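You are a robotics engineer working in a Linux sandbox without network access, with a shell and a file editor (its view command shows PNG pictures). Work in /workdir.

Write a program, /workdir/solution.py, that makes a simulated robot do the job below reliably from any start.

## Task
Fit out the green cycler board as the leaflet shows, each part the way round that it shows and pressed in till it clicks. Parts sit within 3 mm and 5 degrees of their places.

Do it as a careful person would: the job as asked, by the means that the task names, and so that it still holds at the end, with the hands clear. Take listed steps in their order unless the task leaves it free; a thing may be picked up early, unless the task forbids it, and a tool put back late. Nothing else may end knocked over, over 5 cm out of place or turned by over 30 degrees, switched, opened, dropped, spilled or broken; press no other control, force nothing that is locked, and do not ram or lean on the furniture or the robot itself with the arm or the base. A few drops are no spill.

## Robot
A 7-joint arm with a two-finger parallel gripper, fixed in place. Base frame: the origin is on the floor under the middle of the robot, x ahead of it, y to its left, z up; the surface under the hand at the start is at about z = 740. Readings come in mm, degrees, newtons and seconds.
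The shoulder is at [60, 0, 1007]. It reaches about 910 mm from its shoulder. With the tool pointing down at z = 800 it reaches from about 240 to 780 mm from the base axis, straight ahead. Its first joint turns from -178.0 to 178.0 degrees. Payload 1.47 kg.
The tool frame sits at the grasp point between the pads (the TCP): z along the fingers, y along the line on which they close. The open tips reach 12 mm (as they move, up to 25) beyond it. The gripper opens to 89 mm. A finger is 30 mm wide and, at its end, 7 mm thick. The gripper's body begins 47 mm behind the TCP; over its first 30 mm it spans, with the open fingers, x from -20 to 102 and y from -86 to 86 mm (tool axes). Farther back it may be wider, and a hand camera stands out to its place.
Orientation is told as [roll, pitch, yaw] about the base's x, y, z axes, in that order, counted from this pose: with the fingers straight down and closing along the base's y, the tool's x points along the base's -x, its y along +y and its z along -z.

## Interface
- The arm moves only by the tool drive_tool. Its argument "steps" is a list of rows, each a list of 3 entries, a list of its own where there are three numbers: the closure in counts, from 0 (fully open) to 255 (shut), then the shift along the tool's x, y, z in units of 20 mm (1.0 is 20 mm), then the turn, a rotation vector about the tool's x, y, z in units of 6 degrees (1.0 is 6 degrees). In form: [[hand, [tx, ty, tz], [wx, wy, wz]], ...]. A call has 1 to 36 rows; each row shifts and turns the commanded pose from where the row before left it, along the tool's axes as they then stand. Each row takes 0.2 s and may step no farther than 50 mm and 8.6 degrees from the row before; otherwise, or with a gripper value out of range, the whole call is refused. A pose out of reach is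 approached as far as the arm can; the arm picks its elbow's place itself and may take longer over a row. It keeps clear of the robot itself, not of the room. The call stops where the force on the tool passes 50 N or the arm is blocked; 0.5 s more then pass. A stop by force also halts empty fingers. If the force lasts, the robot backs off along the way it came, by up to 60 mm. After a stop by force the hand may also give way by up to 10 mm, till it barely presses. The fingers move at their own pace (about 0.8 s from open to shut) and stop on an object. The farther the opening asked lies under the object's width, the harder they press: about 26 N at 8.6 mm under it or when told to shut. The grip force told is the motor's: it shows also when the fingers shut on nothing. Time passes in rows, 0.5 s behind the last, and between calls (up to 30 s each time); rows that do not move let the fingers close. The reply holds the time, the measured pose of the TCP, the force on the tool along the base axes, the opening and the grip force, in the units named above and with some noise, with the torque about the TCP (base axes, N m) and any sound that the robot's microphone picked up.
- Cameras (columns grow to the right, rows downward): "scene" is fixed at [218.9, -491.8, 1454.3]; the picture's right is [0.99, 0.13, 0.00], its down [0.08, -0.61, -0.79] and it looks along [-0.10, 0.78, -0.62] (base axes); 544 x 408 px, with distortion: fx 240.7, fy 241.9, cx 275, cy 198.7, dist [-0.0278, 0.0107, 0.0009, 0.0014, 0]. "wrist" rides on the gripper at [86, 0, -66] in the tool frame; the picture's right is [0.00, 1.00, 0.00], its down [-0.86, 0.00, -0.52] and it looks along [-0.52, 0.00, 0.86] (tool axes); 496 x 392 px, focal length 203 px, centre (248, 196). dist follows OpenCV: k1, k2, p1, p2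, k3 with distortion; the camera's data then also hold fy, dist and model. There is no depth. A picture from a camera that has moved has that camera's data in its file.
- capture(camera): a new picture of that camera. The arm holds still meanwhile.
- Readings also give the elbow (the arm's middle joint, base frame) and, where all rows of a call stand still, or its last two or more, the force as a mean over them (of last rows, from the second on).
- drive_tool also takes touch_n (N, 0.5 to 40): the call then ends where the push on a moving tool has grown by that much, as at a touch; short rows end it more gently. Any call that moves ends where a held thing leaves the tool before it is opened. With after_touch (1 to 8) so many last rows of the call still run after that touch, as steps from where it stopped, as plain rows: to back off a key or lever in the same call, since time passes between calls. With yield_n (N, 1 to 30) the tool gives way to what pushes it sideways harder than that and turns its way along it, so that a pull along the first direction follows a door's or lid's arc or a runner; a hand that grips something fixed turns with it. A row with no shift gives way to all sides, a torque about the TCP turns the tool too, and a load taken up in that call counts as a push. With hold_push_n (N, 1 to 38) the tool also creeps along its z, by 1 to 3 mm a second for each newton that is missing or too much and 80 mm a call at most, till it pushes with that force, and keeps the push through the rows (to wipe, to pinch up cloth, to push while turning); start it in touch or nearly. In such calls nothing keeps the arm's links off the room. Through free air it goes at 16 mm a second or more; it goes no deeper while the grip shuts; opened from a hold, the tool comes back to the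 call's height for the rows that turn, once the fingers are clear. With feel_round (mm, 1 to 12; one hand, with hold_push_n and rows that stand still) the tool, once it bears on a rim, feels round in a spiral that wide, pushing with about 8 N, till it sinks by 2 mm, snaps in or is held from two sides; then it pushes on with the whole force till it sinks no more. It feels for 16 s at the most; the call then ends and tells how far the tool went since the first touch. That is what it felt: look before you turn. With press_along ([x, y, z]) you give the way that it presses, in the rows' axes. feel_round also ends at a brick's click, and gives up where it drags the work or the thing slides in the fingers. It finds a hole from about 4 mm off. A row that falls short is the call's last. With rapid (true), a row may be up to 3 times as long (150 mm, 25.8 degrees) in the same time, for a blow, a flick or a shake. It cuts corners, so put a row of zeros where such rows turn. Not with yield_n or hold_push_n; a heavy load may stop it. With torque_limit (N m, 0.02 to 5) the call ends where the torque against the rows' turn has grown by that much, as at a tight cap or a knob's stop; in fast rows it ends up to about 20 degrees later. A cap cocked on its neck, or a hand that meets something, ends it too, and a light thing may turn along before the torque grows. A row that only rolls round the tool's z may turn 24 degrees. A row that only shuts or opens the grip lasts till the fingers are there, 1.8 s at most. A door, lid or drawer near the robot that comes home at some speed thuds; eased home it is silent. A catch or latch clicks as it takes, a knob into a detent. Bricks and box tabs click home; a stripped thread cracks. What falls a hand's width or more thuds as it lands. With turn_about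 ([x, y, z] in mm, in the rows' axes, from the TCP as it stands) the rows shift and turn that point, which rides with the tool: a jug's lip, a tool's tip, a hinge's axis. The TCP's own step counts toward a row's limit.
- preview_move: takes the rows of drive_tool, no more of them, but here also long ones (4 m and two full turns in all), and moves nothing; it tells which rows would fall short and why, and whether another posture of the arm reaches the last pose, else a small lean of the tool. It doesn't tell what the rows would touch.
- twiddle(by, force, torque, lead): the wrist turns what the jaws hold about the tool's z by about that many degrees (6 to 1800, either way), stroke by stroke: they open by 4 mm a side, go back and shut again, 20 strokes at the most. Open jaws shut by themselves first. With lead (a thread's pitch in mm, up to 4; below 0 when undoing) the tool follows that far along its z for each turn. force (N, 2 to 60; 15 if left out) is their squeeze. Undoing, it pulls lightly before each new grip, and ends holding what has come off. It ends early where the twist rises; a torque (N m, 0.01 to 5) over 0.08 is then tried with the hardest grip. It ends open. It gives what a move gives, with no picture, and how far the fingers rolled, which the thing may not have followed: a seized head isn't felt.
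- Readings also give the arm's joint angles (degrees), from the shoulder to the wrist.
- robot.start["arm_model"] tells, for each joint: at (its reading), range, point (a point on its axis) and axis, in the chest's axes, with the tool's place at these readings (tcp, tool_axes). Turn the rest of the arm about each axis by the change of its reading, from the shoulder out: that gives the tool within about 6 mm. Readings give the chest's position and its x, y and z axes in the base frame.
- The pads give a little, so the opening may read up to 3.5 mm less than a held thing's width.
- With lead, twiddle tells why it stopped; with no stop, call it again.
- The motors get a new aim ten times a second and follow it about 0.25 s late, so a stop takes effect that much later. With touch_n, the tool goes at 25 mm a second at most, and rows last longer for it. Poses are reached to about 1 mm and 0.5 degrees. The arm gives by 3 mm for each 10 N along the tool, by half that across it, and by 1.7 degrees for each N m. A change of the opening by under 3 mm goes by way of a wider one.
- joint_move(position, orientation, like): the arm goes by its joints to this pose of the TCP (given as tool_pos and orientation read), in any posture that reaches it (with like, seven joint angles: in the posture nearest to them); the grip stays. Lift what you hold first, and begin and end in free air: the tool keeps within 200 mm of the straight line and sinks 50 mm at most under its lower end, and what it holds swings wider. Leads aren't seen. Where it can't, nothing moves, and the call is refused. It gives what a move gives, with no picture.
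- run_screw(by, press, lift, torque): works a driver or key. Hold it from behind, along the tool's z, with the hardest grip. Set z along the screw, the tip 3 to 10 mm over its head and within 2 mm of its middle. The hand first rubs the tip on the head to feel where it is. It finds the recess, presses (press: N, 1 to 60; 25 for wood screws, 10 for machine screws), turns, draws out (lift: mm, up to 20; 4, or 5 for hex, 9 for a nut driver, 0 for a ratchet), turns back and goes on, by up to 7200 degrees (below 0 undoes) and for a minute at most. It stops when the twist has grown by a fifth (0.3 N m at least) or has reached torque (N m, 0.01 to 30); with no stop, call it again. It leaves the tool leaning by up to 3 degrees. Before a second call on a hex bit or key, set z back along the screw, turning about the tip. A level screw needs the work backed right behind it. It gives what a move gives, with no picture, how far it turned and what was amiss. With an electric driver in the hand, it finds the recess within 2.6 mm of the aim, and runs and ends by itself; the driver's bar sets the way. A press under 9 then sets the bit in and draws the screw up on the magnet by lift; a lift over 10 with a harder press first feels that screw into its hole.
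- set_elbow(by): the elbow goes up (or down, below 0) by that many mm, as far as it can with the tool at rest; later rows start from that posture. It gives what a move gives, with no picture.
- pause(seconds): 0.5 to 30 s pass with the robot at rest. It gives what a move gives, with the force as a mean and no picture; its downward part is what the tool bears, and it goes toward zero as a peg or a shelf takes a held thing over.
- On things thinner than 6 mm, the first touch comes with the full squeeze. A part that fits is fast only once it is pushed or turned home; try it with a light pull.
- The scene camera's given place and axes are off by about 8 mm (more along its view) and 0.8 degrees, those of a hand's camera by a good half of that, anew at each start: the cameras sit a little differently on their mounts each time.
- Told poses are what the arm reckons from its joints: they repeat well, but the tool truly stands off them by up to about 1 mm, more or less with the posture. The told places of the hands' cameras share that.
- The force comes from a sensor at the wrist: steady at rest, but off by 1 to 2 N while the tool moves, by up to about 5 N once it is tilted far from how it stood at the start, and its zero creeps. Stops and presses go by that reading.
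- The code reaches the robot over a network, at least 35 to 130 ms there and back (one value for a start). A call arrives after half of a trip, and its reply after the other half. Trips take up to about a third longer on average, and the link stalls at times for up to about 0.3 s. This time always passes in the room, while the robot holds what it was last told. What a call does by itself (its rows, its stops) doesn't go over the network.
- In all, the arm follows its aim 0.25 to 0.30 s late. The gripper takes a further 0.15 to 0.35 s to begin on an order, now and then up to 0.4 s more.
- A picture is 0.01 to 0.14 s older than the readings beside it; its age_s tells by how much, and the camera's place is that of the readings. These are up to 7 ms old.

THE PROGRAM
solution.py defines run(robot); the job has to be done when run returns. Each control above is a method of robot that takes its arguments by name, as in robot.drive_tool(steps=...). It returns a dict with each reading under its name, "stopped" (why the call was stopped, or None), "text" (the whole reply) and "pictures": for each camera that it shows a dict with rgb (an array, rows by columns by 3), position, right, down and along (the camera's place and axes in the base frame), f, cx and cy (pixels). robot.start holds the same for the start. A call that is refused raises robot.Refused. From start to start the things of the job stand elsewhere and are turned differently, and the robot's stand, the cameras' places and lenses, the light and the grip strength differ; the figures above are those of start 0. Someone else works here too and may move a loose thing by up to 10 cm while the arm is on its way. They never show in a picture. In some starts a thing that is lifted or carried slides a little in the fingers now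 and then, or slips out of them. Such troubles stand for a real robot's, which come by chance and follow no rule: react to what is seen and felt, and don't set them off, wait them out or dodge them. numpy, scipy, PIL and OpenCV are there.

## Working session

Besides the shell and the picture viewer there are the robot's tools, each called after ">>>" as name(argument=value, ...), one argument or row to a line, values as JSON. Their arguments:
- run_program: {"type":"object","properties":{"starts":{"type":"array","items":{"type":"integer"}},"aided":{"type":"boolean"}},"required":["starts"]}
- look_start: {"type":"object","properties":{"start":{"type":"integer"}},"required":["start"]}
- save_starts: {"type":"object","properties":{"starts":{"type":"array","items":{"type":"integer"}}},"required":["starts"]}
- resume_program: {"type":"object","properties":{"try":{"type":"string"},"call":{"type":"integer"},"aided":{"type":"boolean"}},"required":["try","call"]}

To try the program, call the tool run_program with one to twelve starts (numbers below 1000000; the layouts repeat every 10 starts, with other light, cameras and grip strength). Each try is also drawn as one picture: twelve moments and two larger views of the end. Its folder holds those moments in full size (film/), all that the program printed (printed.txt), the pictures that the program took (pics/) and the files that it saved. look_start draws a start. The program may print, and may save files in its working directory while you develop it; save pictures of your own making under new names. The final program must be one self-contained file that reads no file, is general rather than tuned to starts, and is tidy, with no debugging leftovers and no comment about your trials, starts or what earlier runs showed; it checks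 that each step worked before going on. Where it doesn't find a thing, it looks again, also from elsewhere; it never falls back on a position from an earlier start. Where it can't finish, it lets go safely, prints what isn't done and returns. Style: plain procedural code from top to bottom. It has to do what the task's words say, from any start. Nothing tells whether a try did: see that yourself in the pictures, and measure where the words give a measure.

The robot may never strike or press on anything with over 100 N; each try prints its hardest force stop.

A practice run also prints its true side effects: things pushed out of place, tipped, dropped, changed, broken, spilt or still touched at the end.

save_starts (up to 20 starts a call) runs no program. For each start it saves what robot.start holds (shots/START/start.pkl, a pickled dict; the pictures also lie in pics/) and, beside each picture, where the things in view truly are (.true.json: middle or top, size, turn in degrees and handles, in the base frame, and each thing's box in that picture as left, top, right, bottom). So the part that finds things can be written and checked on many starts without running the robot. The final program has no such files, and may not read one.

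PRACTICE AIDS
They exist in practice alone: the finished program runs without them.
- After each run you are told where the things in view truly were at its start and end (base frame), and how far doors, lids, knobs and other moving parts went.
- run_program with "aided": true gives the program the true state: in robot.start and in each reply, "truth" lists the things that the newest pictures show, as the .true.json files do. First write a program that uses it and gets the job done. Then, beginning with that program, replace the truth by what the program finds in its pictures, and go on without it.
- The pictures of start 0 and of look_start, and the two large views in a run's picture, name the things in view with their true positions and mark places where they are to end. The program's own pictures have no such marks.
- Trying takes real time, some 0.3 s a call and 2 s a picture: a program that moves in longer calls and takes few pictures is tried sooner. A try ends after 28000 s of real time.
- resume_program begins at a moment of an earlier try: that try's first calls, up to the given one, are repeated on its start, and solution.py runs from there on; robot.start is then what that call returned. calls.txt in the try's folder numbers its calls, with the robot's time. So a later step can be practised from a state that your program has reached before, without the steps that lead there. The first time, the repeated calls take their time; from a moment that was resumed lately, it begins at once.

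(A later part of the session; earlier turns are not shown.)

```bash
cd /workdir; cat src/k_job.py src/i_look.py
```

```text
# ---------------------------------------------------------------- the job

PUSH = 22


def holds(width):
    return width - 4.5 < S.opening < width + 2.5


def back_off(opening):
    """Lets go and draws the fingers out."""
    S.held = None
    set_opening(opening)
    move(raised(S.tool, 12), raised(S.tool, 42), stride=12)


def pick_up(part, plan, width):
    """Takes a part as planned, after a last look at it. Whether it is in the hand."""
    before, corners = part.pose, apply(part.pose, part.shape.corners)
    tips = apply(plan.pick, finger_points(plan.openings[0], 99))
    height = max(corners[:, 2].max() + 12 - tips[:, 2].min(), 20)
    aim_opening(plan.openings[0])
    if not travel(raised(plan.pick, height)):
        S.failures.append(plan.pick)
        return False
    view, count = stage(photograph()), len(S.loose)
    review(view)
    if len(S.loose) < count:
        return False
    if not track(part, view):
        part.sure, part.views = 0.6, [view]
        return False
    if not part.shape.round and len(part.views) > 2 and not getattr(part, "checked", False):
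        tracked, part.checked = part.pose, True
        refit(part, part.views)
        part.pose = tracked if same_pose(part.shape, tracked, part.pose, 2.5, 8) else part.pose
    if not same_pose(part.shape, before, part.pose, 2, 5):
        return False
    goal = shift(middle_of(part) - apply(before, part.shape.body.mid)) @ plan.pick if part.shape.round else part.pose @ inv(before) @ plan.pick
    move(raised(goal, height - 8))
    settle(raised(goal, height - 8), 0.5)
    move(goal, stride=5, touch_n=6)
    note("down", show6(goal, S.tool), S.force.round(1))  #DEV
    if arrived(goal, 2.5):
        set_opening(0)
        note("shut", S.opening, width, S.force.round(1))  #DEV
        if holds(width):
            S.held, plan.grip = part, plan.grip @ inv(goal) @ S.tool
            move(raised(S.tool, 6), raised(S.tool, 20), stride=6)
            return True
    S.failures.append(plan.pick)
    back_off(plan.openings[0])
    part.sure, part.views = 0.6, []
    return False


def hover_over(part, plan, width, height):
    """Brings the held part over its place and sees how it sits in the hand. Gives the view, or None if the part is not there."""
    target = plan.target
    if not travel(shift(0, 0, height) @ target @ plan.grip) or not holds(width):
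        return None
    view = stage(photograph())
    plan.grip = fit_in_hand(part, view, plan.grip)
    return view


def set_down_at(part, plan, width):
    """Sets the held part down at a rest, and looks how it lies."""
    if hover_over(part, plan, width, 22) is None:
        return False
    goal = plan.target @ plan.grip
    move(shift(0, 0, 5) @ goal, stride=10)
    move(shift(0, 0, -3) @ goal, stride=2, touch_n=3)
    note("set down", show6(goal, S.tool), S.force.round(1))  #DEV
    part.pose = set_down(part.shape, (S.tool @ inv(plan.grip))[None])[0]
    back_off(plan.openings[1])
    part.views, part.checked = [], True
    part.sure, part.lead = (1, 1) if track(part, stage(photograph())) else (0.6, 0)
    return True


def put_away(part, plan, width):
    """Sets down a held part that cannot go where it was to go."""
    part.pose, shape = S.tool @ inv(plan.grip), part.shape
    faces = steady_faces(shape)
    costs = awkwardness(np.array([resting_on(shape, face, S.board[:3, 3] + UP) @ plan.grip for face in faces]), np.full(len(faces), width))
    for face in faces[np.argsort(costs)[:np.isfinite(costs).sum()]]:
        others = [other for other in S.loose if other is not part]
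        rest = choose_rest(room_for(placed(others)), part, others, face, (plan.grip, width), (plan.grip, width))
        if rest is not None and holds(width):
            plan.target, plan.openings = rest[0] @ inv(plan.grip), (0, rest[1])
            if set_down_at(part, plan, width):
                return
    if holds(width):
        travel(aloft(shift(min(S.rests, key=lambda rest: np.linalg.norm(rest - S.board[:3, 3]), default=on_board(0, -130))) @ pose(S.tool[:3, :3])))
        move(shift(0, 0, -160) @ S.tool, stride=5, touch_n=4)
        part.pose = S.tool @ inv(plan.grip)
    back_off(min(width + 12, OPENINGS[-1]))
    lose(part)


def press_in(part, plan, width):
    """Feels the held part into its socket and presses it home. Whether it went in."""
    shape, S.clicks = part.shape, 0
    for _ in range(3):
        view = hover_over(part, plan, width, shape.entry + 14)
        if view is None:
            return False
        goal = board_here(view) @ inv(S.board) @ plan.target @ plan.grip
        note("board", show6(S.board, board_here(view)))  #DEV
        others = room_for(placed(S.loose, part))
        if depths_in(others.fingers, goal[None], finger_points(width, 4))[0, 0] > 2 or tilt_of(goal) > 68:
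            return False
        move(shift(0, 0, shape.entry + 3) @ goal, stride=8)
        settle(shift(0, 0, shape.entry + 3) @ goal)
        move(shift(0, 0, -1) @ goal, stride=2, touch_n=4)
        note("touch", spot(S.tool @ inv(plan.grip), plan.target), S.force.round(1))  #DEV
        drive(still(10), hold_push_n=PUSH, feel_round=4, press_along=(-UP @ S.tool[:3, :3]).tolist())
        note("pushed", spot(S.tool @ inv(plan.grip), plan.target), S.force.round(1), S.clicks)  #DEV
        if S.clicks or (S.tool - goal)[2, 3] < shape.entry - 4:
            return True
        move(shift(0, 0, 15) @ S.tool, stride=5)
    return False


def standing(part, seat, view):
    """How far a part stands over its seat, by a view; None if it is not in that seat the right way round."""
    shape, part.pose = part.shape, board_here(view) @ inv(S.board) @ seat
    views = close_views([view], part)
    if not views:
        return None
    Ts = np.array([part.pose @ shift(0, 0, z) @ turn("z", a) for z in np.arange(0, shape.entry + 1, 1.5) for a in (0, 180)])
    T = best_of(views, shape, Ts, 1, True)
    fit = judge(views, shape, refine(views, shape, T, [2, 2, 2], (T[0], stiffness((0.3, 0.3, 2), 0.6))))
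    note("standing", spot(fit.pose, part.pose), "c%.2f e%.2f" % (fit.colour, fit.edges))  #DEV
    keep_fit(view, fit)  #DEV
    return (fit.pose - part.pose)[2, 3] if fit.sure > 0.55 and same_pose(shape, part.pose, fit.pose, 15, 10) else None


def press_on(part, seat):
    """Presses on a part with the shut fingertips."""
    top = apply(seat, (0, 0, part.shape.height))
    tools = np.array([shift(top + UP * fingertip(0)) @ pose(S.board[:3, :3]) @ turn("z", a) @ pose(FINGERS_DOWN) for a in (0, 180)])
    joints, good = postures(tools)
    aim_opening(0)
    goal = tools[np.argmin(np.abs(joints[:, 6]) + 9 * ~good)]
    if travel(shift(0, 0, part.shape.entry + 8) @ goal):
        move(shift(0, 0, -1) @ goal, stride=3, touch_n=4)
        drive(still(12), hold_push_n=PUSH + 8)
        note("pressed on", spot(S.tool, goal), S.force.round(1), S.clicks)  #DEV
        back_off(60)


def seat_part(part, seat, plan):
    """Lets go of a part that has gone into its socket, and makes sure that it is home."""
    back_off(plan.openings[1])
    S.held = part
    height = standing(part, seat, stage(photograph()))
    S.held = None
    for _ in range(2):
        if height is not None and (not S.clicks or height > 1.5):
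            press_on(part, seat)
            S.held = part
            height = standing(part, seat, stage(photograph()))
            S.held = None
    if height is None or height > 2:
        part.sure, part.views = 0.6, []
        return False
    S.loose, part.pose = [other for other in S.loose if other is not part], seat
    S.fitted.append(part)
    lay_ground()
    return True


def carry_out(part, plan, seat):
    """Makes one planned move. Whether the part is fitted after it."""
    grips = S.grips[part.shape.name]
    width, plan.grip = grips.widths[plan.number], grips.tools[plan.number]
    plan.target = plan.place @ inv(plan.grip)
    note("plan", part.shape.name, "%.1f" % plan.cost, "seat" if plan.seated else "rest", spot(part.pose), "tilt", tilt_of(plan.pick).round(), tilt_of(plan.place).round(), np.round(plan.openings, 1), "carry %.1f press %.1f" % (grips.carry[plan.number], grips.press[plan.number]))  #DEV
    if not pick_up(part, plan, width):
        return False
    if plan.seated and press_in(part, plan, width):
        return seat_part(part, seat, plan)
    if plan.seated or not set_down_at(part, plan, width):
        S.failures.append(plan.place)
        put_away(part, plan, width)
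    return False


def in_the_way(part, seat):
    """The loose parts that lie on the board near a seat."""
    return [other for other in S.loose if other is not part and (np.abs(apply(inv(S.board), middle_of(other))[:2]) < BOARD.pieces[0].half[:2] + 5).all()
            and np.linalg.norm((middle_of(other) - seat[:3, 3])[:2]) < 110 and other.tries < 4]


def fit_part(shape, seat):
    """Brings a part of this kind to its seat. Whether it is fitted."""
    for _ in range(14):
        if S.traces or not any(part.shape is shape for part in S.loose):
            look_again(shape)
        choice = [part for part in S.loose if part.shape is shape]
        if not choice:
            return False
        part = min(choice, key=lambda part: (np.linalg.norm(middle_of(part) - seat[:3, 3]) > 40, part.tries // 3, -part.pose[2, 2]))
        mover = next(iter(in_the_way(part, seat)), part)
        mover.tries += 1
        if not examine(mover):
            continue
        home = seat if mover is part else S.board @ shift(next(at for kind, at in STEPS if kind is mover.shape))
        plan = plan_move(mover, home, [other for other in S.loose if other is not mover], mover is not part)
        if plan is None:
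            note("no plan", mover.shape.name, spot(mover.pose))  #DEV
            mover.sure = min(mover.sure, 0.7)
        elif carry_out(mover, plan, seat):
            return True
    return False


def run(robot):
    vars(S).update(robot=robot, arm=read_arm(robot.start), bias=np.zeros(3), pictures=0, closure=0, clicks=0, mount=np.eye(4), tint=np.zeros(3), held=None,
                   loose=[], fitted=[], mistakes=[], traces=[], failures=[], grips={}, clutter=np.zeros(MAP_SIZE, np.float32))
    take_reading(robot.start)
    views = find_board(robot.start)
    if views is None:
        print("Not done: the board was not found.")
        return
    views += survey(0)
    furnish(S.board, find_holders(views))
    views = [stage(view) for view in views]
    take_stock(views, BENCH, 0.55)
    S.clutter = map_clutter(views)
    S.rests = find_rests(views)
    note("stock", len(S.loose), len(S.rests), show6(np.eye(4), S.mount))  #DEV
    for n, (shape, at) in enumerate(STEPS):
        S.failures = []
        note("==== step", n, shape.name)  #DEV
        if not fit_part(shape, S.board @ shift(at)):
            print(f"Not done: the {shape.name} at {at[:2]} on the board.")
    move(aloft(S.tool))
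    finish()  #DEV


# ---------------------------------------------------------------- looking

SURVEY = ((130, -140, 160), (280, -140, 30), (380, -90, 180), (380, 70, 60), (290, 190, 90), (280, 170, 200), (200, 0, -60), (-30, -140, 0),
          (-200, -140, 120), (-200, 20, 0), (-290, 190, 70), (-310, 190, -60), (-410, 90, 180), (-400, -60, 60), (-360, -140, 200))


def on_board(x, y, z=0.0):
    return apply(S.board, (x, y, z))


def slanted(bearing, degrees):
    """A direction that is this far off straight down, toward a bearing in the board's frame."""
    return (S.board @ turn("z", bearing) @ turn("y", -degrees))[:3, :3] @ -UP


def viewpoints(target, way, distance, room, floor):
    """Poses of the hand, with their postures, from which the camera looks at a target along about this way; best first."""
    bearing = np.degrees(np.arctan2(target[1], target[0]))
    tools, costs = [], []
    for lean in (0, 15, 30, 45):
        for roll in range(0, 360, 15):
            R = (turn("z", bearing) @ turn("y", -lean) @ turn("z", roll))[:3, :3] @ FINGERS_DOWN
            for slant in (8, 20, 32):
                sight = R @ (-np.sin(np.radians(slant)), 0, np.cos(np.radians(slant)))
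                tool = pose(R, target - distance * sight - R @ CAMERA_IN_TOOL)
                tools.append(shift(0, 0, max(0, S.board[2, 3] + floor - tool[2, 3])) @ tool)
                sight = unit(target - apply(tools[-1], CAMERA_IN_TOOL))
                costs.append(np.degrees(np.arccos(min(sight @ way, 1))) / 10 + lean / 30 + abs(slant - 26) / 30 + (tools[-1] - tool)[2, 3] / 30)
    tools = np.array(tools)
    costs = costs + 3 * crowding(room, shift(0, 0, -12) @ tools, OPENINGS[-1], 10)
    order = np.argsort(costs)
    for chunk in np.array_split(order[np.isfinite(costs[order])], 8):
        if len(chunk):
            joints, good = postures(tools[chunk])
            yield from zip(tools[chunk][good], joints[good])


def look_at(target, way, distance, floor):
    """A view of a place, taken with the tool at least this high over the bench; None if the arm finds no way to take one."""
    room = room_for(placed(S.loose))
    aim_opening(OPENINGS[-1])
    for tool, joints in itertools.islice(viewpoints(target, way, distance, room, floor), 6):
        if travel(tool, joints):
            return photograph()
    return None


def looks_at(target, ways, distance, floor):
    return [stage(view) for view in (look_at(target, slanted(*way), distance, floor) for way in ways) if view is not None]


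def survey(turned):
    """Views of the whole bench round the board."""
    return [view for x, y, bearing in SURVEY for view in looks_at(on_board(x, y, 10), [(bearing + turned, 20)], 215, 130)]


def furnish(board, holders):
    S.board = board
    S.fixtures = [(BOARD, board)] + [(shape, board @ place) for shape, place in BACKDROP] + [(HOLDER, T) for T in holders]
    lay_ground()


def find_board(start):
    """Finds the board, and the hand camera's true place by looking at the board from several sides. Gives those views."""
    scene = start["pictures"]["scene"]
    views = [view_of(start["pictures"]["wrist"]),
             SimpleNamespace(rgb=scene["rgb"], f=scene["f"], centre=np.array([scene["cx"], scene["cy"]]) - 0.5, cam=camera_pose(scene),
                             lens=scene.get("dist"), depth=np.full(scene["rgb"].shape[:2], 1e6, np.float32))]
    for _ in range(3):
        furnish(search_board(views, BENCH_HEIGHT, S.tool[:2, 3], 460, 5)[0], [])
        fresh = [look_at(on_board(0, -5, 22), slanted(*way), 190, 90) for way in ((90, 5), (0, 38), (180, 38), (-90, 30), (70, 35))]
        fits = [(view, *board_in_view(view, S.board)) for view in fresh if view is not None]
        good = [(view, board) for view, board, share in fits if share > 0.35]
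        if len(good) >= 3:
            board, S.mount = calibrate(*zip(*good), BENCH_HEIGHT)
            furnish(board, [])
            return [stage(view) for view, _ in good]
        views += [view for view, _, _ in fits]
    return None


def rest_of(part):
    return [other for other in S.loose + S.fitted if other is not part]


def close_views(views, part):
    return views_round(views, part.shape, middle_of(part), part.shape.body.half.max() + 20, placed(rest_of(part)))


def lose(part):
    """Strikes a part off the lists, to be looked for round where it last was."""
    S.loose, S.fitted = ([other for other in parts if other is not part] for parts in (S.loose, S.fitted))
    S.traces.append(middle_of(part))
    note("lost", part.shape.name, spot(part.pose))  #DEV


def gone(part, view):
    """Whether a view clearly shows something else where a part was."""
    borne, shown = colour_fit(close_views([view], part), part.shape, part.pose[None], False)
    return shown[0] > 1.2 * np.prod(part.shape.body.half) ** (2 / 3) and borne[0] < -0.35 * shown[0]


def review(view):
    for part in [part for part in S.loose if np.linalg.norm(view.cam[:3, 3] - middle_of(part)) < 260 and gone(part, view)]:
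        lose(part)


def look_again(wanted):
    """Looks for missing parts: round where they last were, then, if the wanted kind is not found there, all over the bench."""
    traces, S.traces = S.traces, []
    for trace in traces:
        if missing():
            x, y = np.clip(apply(inv(S.board), trace)[:2], *np.transpose(BENCH) + [[30], [-30]])
            views = looks_at(on_board(x, y, 10), [(20, 22), (160, 22), (-90, 15)], 230, 130)
            for view in views:
                review(view)
            take_stock(views, np.clip([(x - 160, x + 160), (y - 160, y + 160)], *np.transpose(BENCH)[:, :, None]), 0.72)
    for turned in (90, 0):
        if not any(part.shape is wanted for part in S.loose):
            views = survey(turned) + looks_at(on_board(0, 0, 22), [(turned, 20), (turned + 180, 20)], 200, 110)
            for view in views:
                review(view)
            take_stock(views, BENCH, 0.55)
    S.traces = []


def refit(part, views):
    """Works a part's pose out anew from these views, whichever way up."""
    vars(part).update(vars(locate(views, part.shape, middle_of(part), placed(rest_of(part)), [part.pose])), views=views)
    note("refit", part.shape.name, len(views), spot(part.pose), "c%.2f e%.2f lead %.2f" % (part.colour, part.edges, part.lead))  #DEV


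def examine(part):
    """Looks at a part from nearby, from more sides as long as its pose is in doubt. Whether it is the part that it was taken for."""
    first, views = np.degrees(np.arctan2(*(inv(S.board) @ part.pose)[1::-1, 2])) if abs(part.pose[2, 2]) < 0.8 else 20, []
    for n, bearing in enumerate((180, 0, 90, 270)):
        if (part.sure > 0.78 and part.lead > 0.1 and n != 1) or (n == 3 and part.sure < 0.6):
            break
        views += looks_at(middle_of(part), [(first + bearing, 40)], 145, 70)
        if views and gone(part, views[-1]):
            lose(part)
            return False
        refit(part, views + best_views(part.views, middle_of(part), 5 - len(views)) if n == 0 else best_views(views + part.views[n:], middle_of(part), 5))
    if part.sure < 0.6:
        S.mistakes.append((part.shape, middle_of(part)))
        lose(part)
    return part.sure >= 0.6


def stiffness(mm, degrees):
    """Weights that hold a fit to a pose by about this much, along and about each axis of a part."""
    return np.diag(np.r_[np.ones(3) / np.square(mm), np.ones(3) / np.radians(degrees) ** 2])


def track(part, view):
    """Fits a part's pose to one more view, close to where it was. Whether that view bears it out."""
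    views = close_views([view], part)
    if not views or gone(part, view):
        return False
    fit = judge(views, part.shape, refine(views, part.shape, part.pose[None], [4, 3, 2, 2, 2], (part.pose, stiffness(0.6, 1.2))))
    note("track", np.r_[(fit.pose - part.pose)[:3, 3], angle_between(fit.pose, part.pose)].round(1), "c%.2f e%.2f" % (fit.colour, fit.edges))  #DEV
    keep_fit(view, fit)  #DEV
    if fit.sure < 0.62:
        return False
    part.pose, part.views = fit.pose, [view] + part.views[:4]
    return True


def fit_in_hand(part, view, grip):
    """The pose of the tool in the frame of the part that it holds, which may have slid or turned between the pads."""
    shape, due = part.shape, view.tool @ inv(grip)
    part.pose, across = due, np.abs(grip[:3, 1]) > 0.9
    views, (x, y, z) = close_views([view], part), view.tool[:3, :3].T
    free = np.array([np.r_[x, 0, 0, 0], np.r_[z, 0, 0, 0], np.r_[0, 0, 0, y]])
    middle = shift(middle_of(part))
    Ts = np.array([shift(a * x + b * z) @ middle @ turn(y, c) @ inv(middle) @ due for a in (-6, 0, 6) for b in (-5, 0, 5, 10) for c in (-30, -15, 0, 15, 30)])
    Ts = climb(views, shape, best_of(views, shape, Ts, 10, True), [2, 1.5, 1], free)
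    held = refine(views, shape, due[None], [3, 2, 2, 2], (due, stiffness(0.7, np.where(across, 1.5, 0.3))))
    slid = refine(views, shape, np.concatenate([due[None], Ts]), [4, 3, 3, 2, 2, 2], (due, stiffness(np.where(across, 0.7, 20), np.where(across, 40, 0.3))))
    held, slid = judge(views, shape, held), judge(views, shape, slid)
    fit = slid if slid.edges + slid.colour / 2 > held.edges + held.colour / 2 + 0.08 else held
    note("in hand", *["%s c%.2f e%.2f" % (show6(inv(view.tool) @ due @ shift(shape.body.mid), inv(view.tool) @ f.pose @ shift(shape.body.mid)), f.colour, f.edges) for f in (held, slid)], "slid" if fit is slid else "")  #DEV
    keep_fit(view, fit)  #DEV
    part.pose = fit.pose
    return inv(fit.pose) @ view.tool


def board_here(view):
    """The board's pose as this view has it."""
    near = cut(view, None, None, placed(S.loose + S.fitted))
    return refine([near], BOARD, S.board[None], [3, 2, 2], (S.board, stiffness((1, 1, 0.2), (0.02, 0.02, 0.05))))[0]
```

```bash
cd /workdir; cat src/e_arm.py src/h_room.py src/j_grips.py
```

```text
# ---------------------------------------------------------------- the arm

FINGERS_DOWN = np.diag([-1.0, 1.0, -1.0])
CAMERA_IN_TOOL = (86.4, 0, -66.2)
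COUNTS, OPENINGS = (255, 220, 190, 160, 130, 100, 50, 0), (0, 11.9, 22.7, 32.8, 43.9, 54, 72, 88.9)


def read_arm(start):
    arm, chest = start["arm_model"], pose(np.array(start["chest axes"]).T, start["chest position"])
    axes = unit(np.array(arm["axis"]) @ chest[:3, :3].T)
    tool = chest @ pose(Rotation.from_matrix(np.array(arm["tool_axes"]).T).as_matrix(), arm["tcp"])
    return SimpleNamespace(at=np.radians(arm["at"]), range=np.radians(arm["range"]), points=apply(chest, arm["point"]), axes=axes,
                           cross=np.cross(np.eye(3), axes[:, None]), tool=tool)


def forward(joints):
    """For each row of joint angles: the tool's pose, and a point and the direction of each joint's axis."""
    arm = S.arm
    T, points, axes = np.tile(np.eye(4), (len(joints), 1, 1)), [], []
    for k, change in enumerate((joints - arm.at).T[:, :, None, None]):
        points.append(T[:, :3, :3] @ arm.points[k] + T[:, :3, 3])
        axes.append(T[:, :3, :3] @ arm.axes[k])
        T[:, :3, :3] = T[:, :3, :3] @ (np.eye(3) + np.sin(change) * arm.cross[k] + (1 - np.cos(change)) * (arm.cross[k] @ arm.cross[k]))
        T[:, :3, 3] = points[-1] - T[:, :3, :3] @ arm.points[k]
    return T @ arm.tool, np.stack(points, 1), np.stack(axes, 1)


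def solve_joints(tools, joints, rounds=40):
    """Joint angles near the given ones that reach the tool poses with the elbow up, and whether they do."""
    bearing = np.arctan2(tools[:, 1, 3] - S.arm.points[0, 1], tools[:, 0, 3] - S.arm.points[0, 0])
    for n in range(rounds):
        reached, points, axes = forward(joints)
        turned = Rotation.from_matrix(tools[:, :3, :3] @ reached[:, :3, :3].transpose(0, 2, 1)).as_rotvec()
        error = np.hstack([(tools - reached)[:, :3, 3] / 300, turned])
        J = np.concatenate([np.cross(axes, reached[:, None, :3, 3] - points) / 300, axes], 2)
        wish = np.zeros_like(joints)
        if n < rounds - 8:
            wish[:, 0], wish[:, 2] = 0.2 * (bearing - joints[:, 0]), -0.2 * joints[:, 2]
        rest = error[..., None] - J.transpose(0, 2, 1) @ wish[..., None]
        step = wish + (J @ np.linalg.solve(J.transpose(0, 2, 1) @ J + 1e-3 * np.eye(6), rest))[..., 0]
        step *= 0.5 / np.maximum(np.abs(step).max(1, keepdims=True), 0.5)
        joints = np.clip(joints + step, S.arm.range[:, 0] + 0.12, S.arm.range[:, 1] - 0.12)
    return joints, np.linalg.norm(error, axis=1) < 2e-3


def postures(tools):
    """A plain posture for each tool pose, and whether there is one."""
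    bearing = np.arctan2(tools[:, 1, 3] - S.arm.points[0, 1], tools[:, 0, 3] - S.arm.points[0, 0])
    seeds = np.array([[[b, 0, 0, 1.6, 0, 1.4, roll] for roll in (-1.8, 1.8)] for b in bearing])
    joints, good = solve_joints(np.repeat(tools, 2, 0), seeds.reshape(-1, 7))
    strain = (joints[:, 0] - np.repeat(bearing, 2)) ** 2 + 0.3 * joints[:, 2] ** 2 + 0.2 * joints[:, 4] ** 2
    best = np.where(good, strain, np.inf).reshape(-1, 2).argmin(1) + 2 * np.arange(len(tools))
    return joints[best], good[best]


def take_reading(reply):
    S.tool = pose(Rotation.from_euler("xyz", reply["orientation"], degrees=True).as_matrix() @ FINGERS_DOWN, reply["tool_pos"] + S.bias)
    S.joints, S.opening, S.force = np.radians(reply["joint angles"]), reply["opening"], np.array(reply["ft_force"])
    S.clicks += "snap" in str(reply.get("heard")) or "click" in str(reply.get("heard"))
    if reply["stopped"] or reply.get("heard"): note("   >", reply["stopped"], reply.get("heard"), S.force.round(1), S.opening)  #DEV
    return reply


def rows_through(goals, stride):
    rows, here = [], S.tool
    for goal in goals:
        whole = offset(here, goal)
        n = int(max(1, np.ceil(np.linalg.norm(whole[:3]) / stride), np.ceil(np.degrees(np.linalg.norm(whole[3:])) / 8)))
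        between = nudged(here, np.arange(n + 1)[:, None] / n * whole)
        rows += [[S.closure, (step[:3] / 20).tolist(), (np.degrees(step[3:]) / 6).tolist()] for step in offset(between[:-1], between[1:])]
        here = goal
    return rows


def still(count):
    return [[S.closure, [0, 0, 0], [0, 0, 0]]] * count


def drive(rows, **options):
    for first in range(0, len(rows), 36):
        reply = take_reading(S.robot.drive_tool(steps=rows[first:first + 36], **options))
        if reply["stopped"]:
            break
    return reply


def move(*goals, stride=30, **options):
    """Takes the tool through these poses on straight lines."""
    return drive(rows_through(goals, stride) + still(1), **options)


def settle(goal, within=0.3):
    """Takes out what is left between the tool and a pose that it has all but reached."""
    for _ in range(4):
        left = offset(S.tool, goal)
        if np.linalg.norm(left[:3]) < within and np.degrees(np.linalg.norm(left[3:])) < within:
            break
        move(goal)


def aim_opening(width):
    S.closure = int(round(np.interp(width, OPENINGS, COUNTS)))


def set_opening(width):
    aim_opening(width)
    drive(still(1))
    drive(still(2))


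def swing(goal, joints):
    angles = Rotation.from_matrix(goal[:3, :3] @ FINGERS_DOWN).as_euler("xyz", degrees=True)
    return take_reading(S.robot.joint_move(position=(goal[:3, 3] - S.bias).tolist(), orientation=angles.tolist(), like=np.degrees(joints).tolist()))


def photograph():
    drive(still(1))
    return view_of(S.robot.capture(camera="wrist")["pictures"]["wrist"])


def view_of(picture):
    """A picture of the hand camera, made ready for measuring. The tool's readings are brought into line with the camera's place."""
    S.pictures += 1
    drift = (picture["position"] - apply(S.tool, CAMERA_IN_TOOL)).clip(-2, 2) / min(S.pictures, 10)
    S.bias, S.tool = S.bias + drift, shift(drift) @ S.tool
    view = SimpleNamespace(rgb=picture["rgb"], f=picture["f"], centre=np.array([picture["cx"], picture["cy"]]) - 0.5, lens=None,
                           told=camera_pose(picture), tool=S.tool, opening=S.opening)
    view.cam = view.told @ S.mount
    view.depth, view.slopes = hand_depths(view), slopes_of(view.rgb)
    keep(view)  #DEV
    return view


# ---------------------------------------------------------------- room for the hand

MAP_LOW, MAP_SIZE = np.array([-680, -360]), (760, 1240)
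FINGER_MARGINS, BODY_MARGINS = (0.5, 1.5, 3, 5), (3, 5, 8, 12)


def height_map(things, heights):
    """A map of heights over the bench, by the square mm, with these things added."""
    heights = heights.copy()
    for shape, T in things:
        M = inv(S.board) @ T
        for piece in shape.solids:
            corners = apply(M, corners_of(piece.mid, piece.half))[:, :2] - MAP_LOW
            low, high = (np.clip(edge, 0, MAP_SIZE[::-1]).astype(int) for edge in (corners.min(0), corners.max(0) + 2))
            x, y = np.meshgrid(np.arange(low[0], high[0]) + MAP_LOW[0], np.arange(low[1], high[1]) + MAP_LOW[1])
            sky = apply(inv(M), np.stack([x, y, np.full(x.shape, 500)], -1))
            patch = heights[low[1]:high[1], low[0]:high[0]]
            np.maximum(patch, 500 - cast(sky, np.broadcast_to(np.float32(-M[2, :3]), sky.shape), piece), out=patch)
    return heights


def widened(heights, margins):
    return np.stack([cv2.dilate(heights, np.ones((2 * int(margin) + 1,) * 2, np.uint8)) for margin in margins], -1)


def lay_ground():
    """Maps the things that stay where they are."""
    S.heights = height_map(S.fixtures + placed(S.fitted), np.zeros(MAP_SIZE, np.float32))
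    S.ground_high, S.ground_low = (spread_out(S.heights, np.ones((5, 5), np.uint8)) for spread_out in (cv2.dilate, cv2.erode))


def room_for(things):
    """The heights that the fingers and the rest of the hand must stay over, for each of their margins."""
    heights = height_map(things, S.heights)
    return SimpleNamespace(heights=heights, fingers=widened(heights, FINGER_MARGINS) + 0.8, body=widened(heights, BODY_MARGINS) + np.float32(BODY_MARGINS),
                           clutter=S.clutter)


def shell(x, y, z, step):
    """Points on the faces of the block that spans these three ranges."""
    axes = [np.linspace(low, high, int(np.ceil(abs(high - low) / step)) + 1) for low, high in (x, y, z)]
    points = np.stack(np.meshgrid(*axes), -1).reshape(-1, 3)
    return points[((points == points.min(0)) | (points == points.max(0))).any(1)]


def finger_points(opening, step):
    y, z = opening / 2, fingertip(opening)
    one = np.vstack([shell((-15, 15), (y, y + 6.3), (z, z - 15), step), shell((-15, 15), (y, y + 6.3), (z - 20, z - 40), 2 * step),
                     shell((-8.5, 8.5), (y + 7, y + 14), (z - 11.5, z - 42), 2 * step)])
    return np.vstack([one, one * (1, -1, 1)])


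def body_points(opening):
    links = np.array([(x, *(np.multiply(a, 1 - t) + np.multiply(b, t))) for wide, outline in finger_outlines(opening)[2:] for x in (-wide, 0, wide)
                      for a, b in zip(outline[:3], outline[1:4]) for t in (0, 0.25, 0.5, 0.75)])
    return np.vstack([links, links * (1, -1, 1), PALM])


PALM = np.vstack([shell((-22, 22), (-50, 50), (-47, -48), 14), shell((-28, 28), (-50, 50), (-85, -86), 14), shell((-35, 35), (-50, 50), (-120, -150), 25),
                  shell((-56, -28), (-16, 16), (-83, -125), 16), shell((68, 106), (-13, 13), (-62, -110), 14), shell((35, 68), (-13, 13), (-105, -130), 26),
                  [(45 * np.cos(a), 45 * np.sin(a), z) for a in np.arange(12) * np.pi / 6 for z in range(-190, -300, -25)]])


def depths_in(levels, tools, points):
    """For each pose of the tool, how deep these points of it reach into a map of heights, or into each of a stack of maps."""
    places = apply(np.float32(inv(S.board) @ tools), points)
    cells = (places[..., :2] - MAP_LOW + 0.5).astype(int)
    heights = levels[cells[..., 1].clip(0, MAP_SIZE[0] - 1), cells[..., 0].clip(0, MAP_SIZE[1] - 1)]
    return (heights - places[..., 2].reshape(places.shape[:2] + (1,) * (levels.ndim - 2))).max(1, initial=-1e6)


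def crowding(room, tools, opening, step=3.0):
    """For each pose of the hand: 0 with room to spare, more the nearer it comes to things, infinite where it would touch them."""
    fingers, body = finger_points(opening, step), body_points(opening)
    near = np.hstack([depths_in(room.fingers, tools, fingers), depths_in(room.body, tools, body)]) > 0
    unsure = depths_in(room.clutter, tools, fingers).clip(0) / 12 + (depths_in(room.clutter, tools, body) + 5).clip(0) / 4
    return np.where(near[:, 0] | near[:, 4], np.inf, near @ (0, 1.2, 0.5, 0.2, 0, 0.6, 0.3, 0.15) + unsure)


def aloft(tool):
    """A pose straight above this one, in which the hand and what it holds are well clear of all that lies on the bench."""
    points = apply(tool, np.vstack([finger_points(S.opening, 99), PALM]))
    return shift(0, 0, max(0, S.board[2, 3] + (105 if S.held else 80) - points[:, 2].min())) @ tool


def arrived(goal, mm=3):
    return np.linalg.norm((S.tool - goal)[:3, 3]) < mm and angle_between(S.tool, goal) < mm


def travel(goal, joints=None):
    """Takes the tool up, across and down to a pose. Whether it got there."""
    if np.linalg.norm((S.tool - goal)[:2, 3]) < 12 and angle_between(S.tool, goal) < 12:
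        move(goal)
        return arrived(goal)
    move(aloft(S.tool))
    over, lean = aloft(goal), np.cross(goal[:3, 2], -UP)
    for upright, higher in ((0, 0), (0, 40), (0.5, 0), (1, 0), (1, 80)):
        via = shift(over[:3, 3] + higher * UP) @ turn(lean + 1e-9, upright * tilt_of(goal)) @ pose(over[:3, :3])
        like, good = postures(via[None]) if joints is None else solve_joints(via[None], joints[None])
        try:
            if good[0] and not swing(via, like[0])["stopped"]:
                if not arrived(goal, 1.5):
                    move(over, goal)
                return arrived(goal)
        except S.robot.Refused:
            note("refused", upright, higher)  #DEV
            continue
        if S.held and S.opening < 4:
            break
    return False


# ---------------------------------------------------------------- choosing grips

GAPS = ((5.0, 0.0), (2.5, 0.8))
SETTING_DOWN = 3.0
FACES = np.array([turn("x", 0), turn("x", -90), turn("x", 90), turn("y", 90), turn("y", -90), turn("x", 180)])


def grips_of(shape):
    """The ways to hold a part: the tool's pose in the part's frame, the width that it closes on, a number that is shared by grips
    with the same direction, and how poor the hold is for carrying and for pressing."""
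    body, rows = shape.body, []
    pins = [b for b in shape.solids[1:] if b.half[0] > 3.5 and b.mid[1] == 0]
    for k in (0,) + (() if shape.round else (1,)) + ((2,) if pins or shape.round else ()):
        side, up = np.delete(np.eye(3), k, 0)
        width, middle = 2 * body.half[k] + shape.pins * (k == 2), body.mid - UP * shape.pins / 2 * (k == 2)
        barrel = shape.round and k == 0
        along, high = np.meshgrid(spread(3 if barrel else body.half @ side, 1), spread(body.half @ up, 1))
        face = along.reshape(-1, 1) * side + high.reshape(-1, 1) * up
        face = face[np.hypot(face[:, 0], face[:, 1]) < body.half[0]] if shape.round else face
        for angle, hand in itertools.product(range(0, 360, 10), (1, -1)):
            z, y = np.sin(np.radians(angle)) * side - np.cos(np.radians(angle)) * up, hand * np.eye(3)[k]
            R = np.stack([np.cross(y, z), y, z], 1)
            reach = body.half[0] if shape.round and k == 2 else np.abs(z) @ body.half
            for tip, aside in itertools.product(np.arange(3.5 - reach, min(reach + 8, 33 - reach), 1.25), range(-24, 25, 4)):
                under = face[(face @ z < tip - 0.5) & (np.abs(face @ R[:, 0] - aside) < 14.5)]
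                firm = np.sqrt(len(under) * (2 if barrel else 1))
                if firm > 4.5 and (k < 2 or not pins or any(b.mid @ z < tip - 1.5 and abs(b.mid @ R[:, 0] - aside) < 13 for b in pins)):
                    lever = abs(under.mean(0) @ side) * (3 if barrel else 1)
                    carry = (9 / firm) ** 2 + np.linalg.norm(under.mean(0)) / 40 + abs(aside) / 60 + width / 150 + 1.5 * (k == 2)
                    press = carry + (12 / firm) ** 2 + (lever / (0.3 * firm)) ** 2 if k < 2 else np.inf
                    rows.append((pose(R, middle + R @ (aside, 0, tip - fingertip(width))), width, 1000 * k + 2 * angle + hand + 1, carry, press))
    return SimpleNamespace(**dict(zip(("tools", "widths", "ways", "carry", "press"), map(np.array, zip(*rows)))))


def tilt_of(tools):
    return np.degrees(np.arccos((-tools[..., 2, 2]).clip(-1, 1)))


def way_out(tools):
    """The direction in which the fingers leave a part: as near to straight up as they can slide along its faces."""
    return unit(UP - tools[..., :3, 1] * tools[..., 2:3, 1])


def raised(tools, by):
    tools = tools.copy()
    tools[..., :3, 3] += by * way_out(tools)
    return tools


def awkwardness(tools, widths):
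    """The least that these poses of the hand cost on open ground: more the more they lean, infinite where they would meet that ground."""
    costs = (tilt_of(tools) / 55) ** 2 + (np.degrees(np.arcsin(np.abs(tools[:, 2, 1]).clip(0, 1))) / 35) ** 2
    for width in np.unique(widths):
        for points, margin in ((finger_points(width, 99), 0.8), (body_points(width + 10), 5)):
            outer = points[ConvexHull(points).vertices]
            costs[(widths == width) & ((tools[:, 2, :3] @ outer.T).min(1) + tools[:, 2, 3] < S.board[2, 3] + margin)] = np.inf
    return np.where(tilt_of(tools) < 66, costs, np.inf)


def within_reach(tools, ways, costs):
    """The costs, made infinite for each direction of grip that the arm cannot take up with something to spare."""
    ways = ways * 100 + (np.linalg.norm(tools[:, :2, 3], axis=1).clip(740, 1100) - 740) // 6
    usable = np.flatnonzero(np.isfinite(costs))
    kinds, first = np.unique(ways[usable], return_index=True)
    if len(kinds) == 0:
        return costs
    far = raised(tools[usable[first]], 30)
    far[:, :2, 3] += 6 * unit(far[:, :2, 3])
    return np.where(np.isin(ways, kinds[postures(far)[1]]), costs, np.inf)


def squeeze_in(room, tools, widths, spans):
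    """What it costs to bring the fingers to these poses among the things in the room, and how wide they open there.
    They must clear a span, and close to a width."""
    costs, openings = np.full(len(tools), np.inf), np.zeros(len(tools))
    for width, span in np.unique(np.column_stack([widths, np.maximum(widths, np.ceil(spans - 0.3))]), axis=0):
        some = np.flatnonzero((widths == width) & (np.maximum(widths, np.ceil(spans - 0.3)) == span))
        some = some[depths_in(room.fingers, tools[some], finger_points(span + 3, 16))[:, 0] < 0]
        shut = crowding(room, tools[some], width)
        some, shut = some[np.isfinite(shut)], shut[np.isfinite(shut)]
        for gap, price in GAPS if len(some) and span < 80 else ():
            cost = np.maximum(shut, crowding(room, tools[some], span + 2 * gap)) + price
            askew = np.isfinite(cost) & (np.abs(tools[some, 2, 1]) > 0.08)
            for back in (8, 18, 35) if askew.any() else ():
                cost[askew] = np.maximum(cost[askew], crowding(room, raised(tools[some[askew]], back), span + 2 * gap, 5))
            better = cost < costs[some]
            costs[some[better]], openings[some[better]] = cost[better], span + 2 * gap
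    for failed in S.failures:
        costs += 2.5 * ((angle_between(tools, failed) < 17) & (np.linalg.norm((tools - failed)[:, :3, 3], axis=1) < 25))
    return costs, openings


def cheapest(room, least, widths, *ends):
    """Gives the cost, the number and the openings of the grips that fit in at each end (tool poses and spans), cheapest first."""
    order, pool = np.argsort(least)[:np.isfinite(least).sum()], []
    for first in range(0, len(order), 150):
        some = order[first:first + 150]
        while pool and pool[0][0] <= least[some[0]] + 0.15:
            yield heapq.heappop(pool)
        costs, openings = least[some], np.zeros((len(some), len(ends)))
        for n, (tools, spans) in enumerate(ends):
            alive = np.isfinite(costs)
            cost, openings[alive, n] = squeeze_in(room, tools[some[alive]], widths[some[alive]], spans[some[alive]])
            costs[alive] += cost
        for cost, number, opening in zip(costs, some, openings):
            if np.isfinite(cost):
                heapq.heappush(pool, (cost, number, tuple(opening)))
    yield from sorted(pool)


def options(grips, poses, prices):
    """The grips that are possible on open ground for a part at any of these poses, with the least that each costs."""
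    parts = []
    for n, T in enumerate(poses):
        some = np.flatnonzero(np.isfinite(prices) & (grips.tools[:, :3, 2] @ T[2, :3] < -0.4))
        tools = T @ grips.tools[some]
        least = awkwardness(tools, grips.widths[some]) + prices[some]
        parts.append([column[np.isfinite(least)] for column in (tools, some, grips.ways[some] + 10000 * n, least, np.full(len(some), n))])
    tools, numbers, ways, least, which = map(np.concatenate, zip(*parts))
    return SimpleNamespace(tools=tools, numbers=numbers, least=within_reach(tools, ways, least), which=which, widths=grips.widths[numbers])


def pick_options(part, grips, skews):
    """The grips on a part where it lies. A part that is taken askew turns in between the fingers as they close."""
    shape, middle, T = part.shape, shift(middle_of(part)), part.pose
    poses, prices = [middle @ turn("z", skew) @ inv(middle) @ T for skew in skews], [(skew / 13) ** 2 + 0.7 * (skew != 0) for skew in skews]
    if shape.round and abs(T[2, 2]) > 0.9:
        poses, prices = [T @ turn("z", a) for a in range(0, 180, 15)], np.zeros(12)
    elif shape.round:
        poses = [U @ turn("z", np.degrees(np.arctan2(-T[2, 0], T[2, 1]))) for U in poses]
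    found = options(grips, poses, 0 * grips.carry)
    found.least += np.array(prices)[found.which]
    across = np.einsum("nj,nkj->nk", found.tools[:, :3, 1], apply(T, shape.corners if not shape.round else shape.rim)[None] - found.tools[:, None, :3, 3])
    found.spans = 2 * np.abs(across).max(1)
    return found


def steady_faces(shape):
    return FACES[1:3] if shape.name.endswith("fuse") else FACES[[0, 1, 5]] if shape.round else FACES


def resting_on(shape, face, place, yaw=0.0):
    """The pose of a part that lies on one of its faces at a place."""
    T = turn("z", yaw) @ face @ shift(-shape.body.mid)
    return shift(place - UP * apply(T, shape.corners)[:, 2].min()) @ T


def straight_in(room, picks, seats):
    """The best move that takes a part to its seat in one grip."""
    order = np.lexsort((seats.least, seats.numbers))
    first, last = (np.searchsorted(seats.numbers[order], picks.numbers, side) for side in ("left", "right"))
    one = np.concatenate([np.flatnonzero(first + k < last) for k in range(6)])
    two = order[np.concatenate([first[first + k < last] + k for k in range(6)])]
    for cost, n, openings in cheapest(room, picks.least[one] + seats.least[two], picks.widths[one], (picks.tools[one], picks.spans[one]), (seats.tools[two], picks.widths[one])):
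        return SimpleNamespace(cost=cost, pick=picks.tools[one[n]], number=picks.numbers[one[n]], openings=openings, place=shift(0, 0, 2) @ seats.tools[two[n]], seated=True)
    return None


def by_way_of_rest(room, part, others, picks, seats, limit):
    """The best move that sets a part down, in the open, in such a way that it can be taken from there to its seat."""
    shape, grips = part.shape, S.grips[part.shape.name]
    faces = steady_faces(shape)
    lying = [awkwardness(resting_on(shape, face, S.board[:3, 3]) @ grips.tools, grips.widths) for face in faces]
    onward, empty = [], room_for([])
    for flat in lying:
        cost, n, _ = next(cheapest(empty, seats.least + flat[seats.numbers], seats.widths, (seats.tools, seats.widths)), (np.inf, 0, ()))
        onward.append((cost, seats.numbers[n]))
    onward = [min([direct] + [(SETTING_DOWN + (flat + other + grips.carry).min() + further[0], (flat + other + grips.carry).argmin())
                              for other, further in zip(lying, onward)]) for flat, direct in zip(lying, onward)]
    totals = np.array([flat + cost for flat, (cost, _) in zip(lying, onward)])
    least = picks.least + (SETTING_DOWN + grips.carry + totals.min(0))[picks.numbers]
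    for cost, n, openings in itertools.islice(cheapest(room, np.where(least < limit, least, np.inf), picks.widths, (picks.tools, picks.spans)), 0, 60, 12):
        face = totals[:, picks.numbers[n]].argmin()
        rest = choose_rest(room, part, others, faces[face], *((grips.tools[k], grips.widths[k]) for k in (picks.numbers[n], onward[face][1])))
        if rest is not None and cost < limit:
            return SimpleNamespace(cost=cost, pick=picks.tools[n], number=picks.numbers[n], openings=(openings[0], rest[1]), place=rest[0], seated=False)
    return None


def choose_rest(room, part, others, face, *grips):
    """Where to set a part down in the first of two grips so that the second can follow: the tool's pose and its opening."""
    clear = np.linalg.norm(part.shape.body.half) + 12
    places = [place for place in S.rests if all(np.linalg.norm((place - middle_of(other))[:2]) > clear + np.linalg.norm(other.shape.body.half) for other in others)]
    if not places:
        return None
    poses = np.array([resting_on(part.shape, face, place, yaw + 15) for place in places for yaw in range(0, 360, 30)])
    (first, width), (second, next_width) = ((poses @ tool, np.full(len(poses), across)) for tool, across in grips)
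    least = (np.linalg.norm(poses[:, :2, 3] - S.board[:2, 3], axis=1) + np.linalg.norm(poses[:, :2, 3] - middle_of(part)[:2], axis=1)) / 1500
    least = least + np.abs(np.linalg.norm(poses[:, :2, 3], axis=1) - 540) / 400 + squeeze_in(room, second, next_width, next_width)[0]
    for tools in (first, second):
        least = within_reach(tools, np.arange(len(poses)), least)
    for _, n, openings in cheapest(room, least, width, (first, width)):
        return first[n], openings[0]
    return None


def plan_move(part, seat, others, aside=False):
    """The best next move of a part: straight into its seat, or else (or to put it aside) to a rest."""
    shape, room = part.shape, room_for(placed(others))
    if shape.name not in S.grips:
        S.grips[shape.name] = grips_of(shape)
    grips, best = S.grips[shape.name], None
    seats = options(grips, [shift(0, 0, -2) @ seat @ turn("z", a) for a in shape.fits], grips.press)
    seats.least += (tilt_of(seats.tools) / 45) ** 2
    for skews, enough in (((0,), 5.5), ((-24, -12, 12, 24), 0)):
        picks = pick_options(part, grips, skews)
        plan = None if aside else straight_in(room, picks, seats)
        best = plan if best is None or (plan is not None and plan.cost < best.cost) else best
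        if best is None or best.cost > SETTING_DOWN + 1.5:
            best = by_way_of_rest(room, part, others, picks, seats, np.inf if best is None else best.cost) or best
        if best is not None and (best.cost < enough or (not best.seated and squeeze_in(room, best.pick[None], *[grips.widths[[best.number]]] * 2)[0][0] < 1)):
            break
    return best
```

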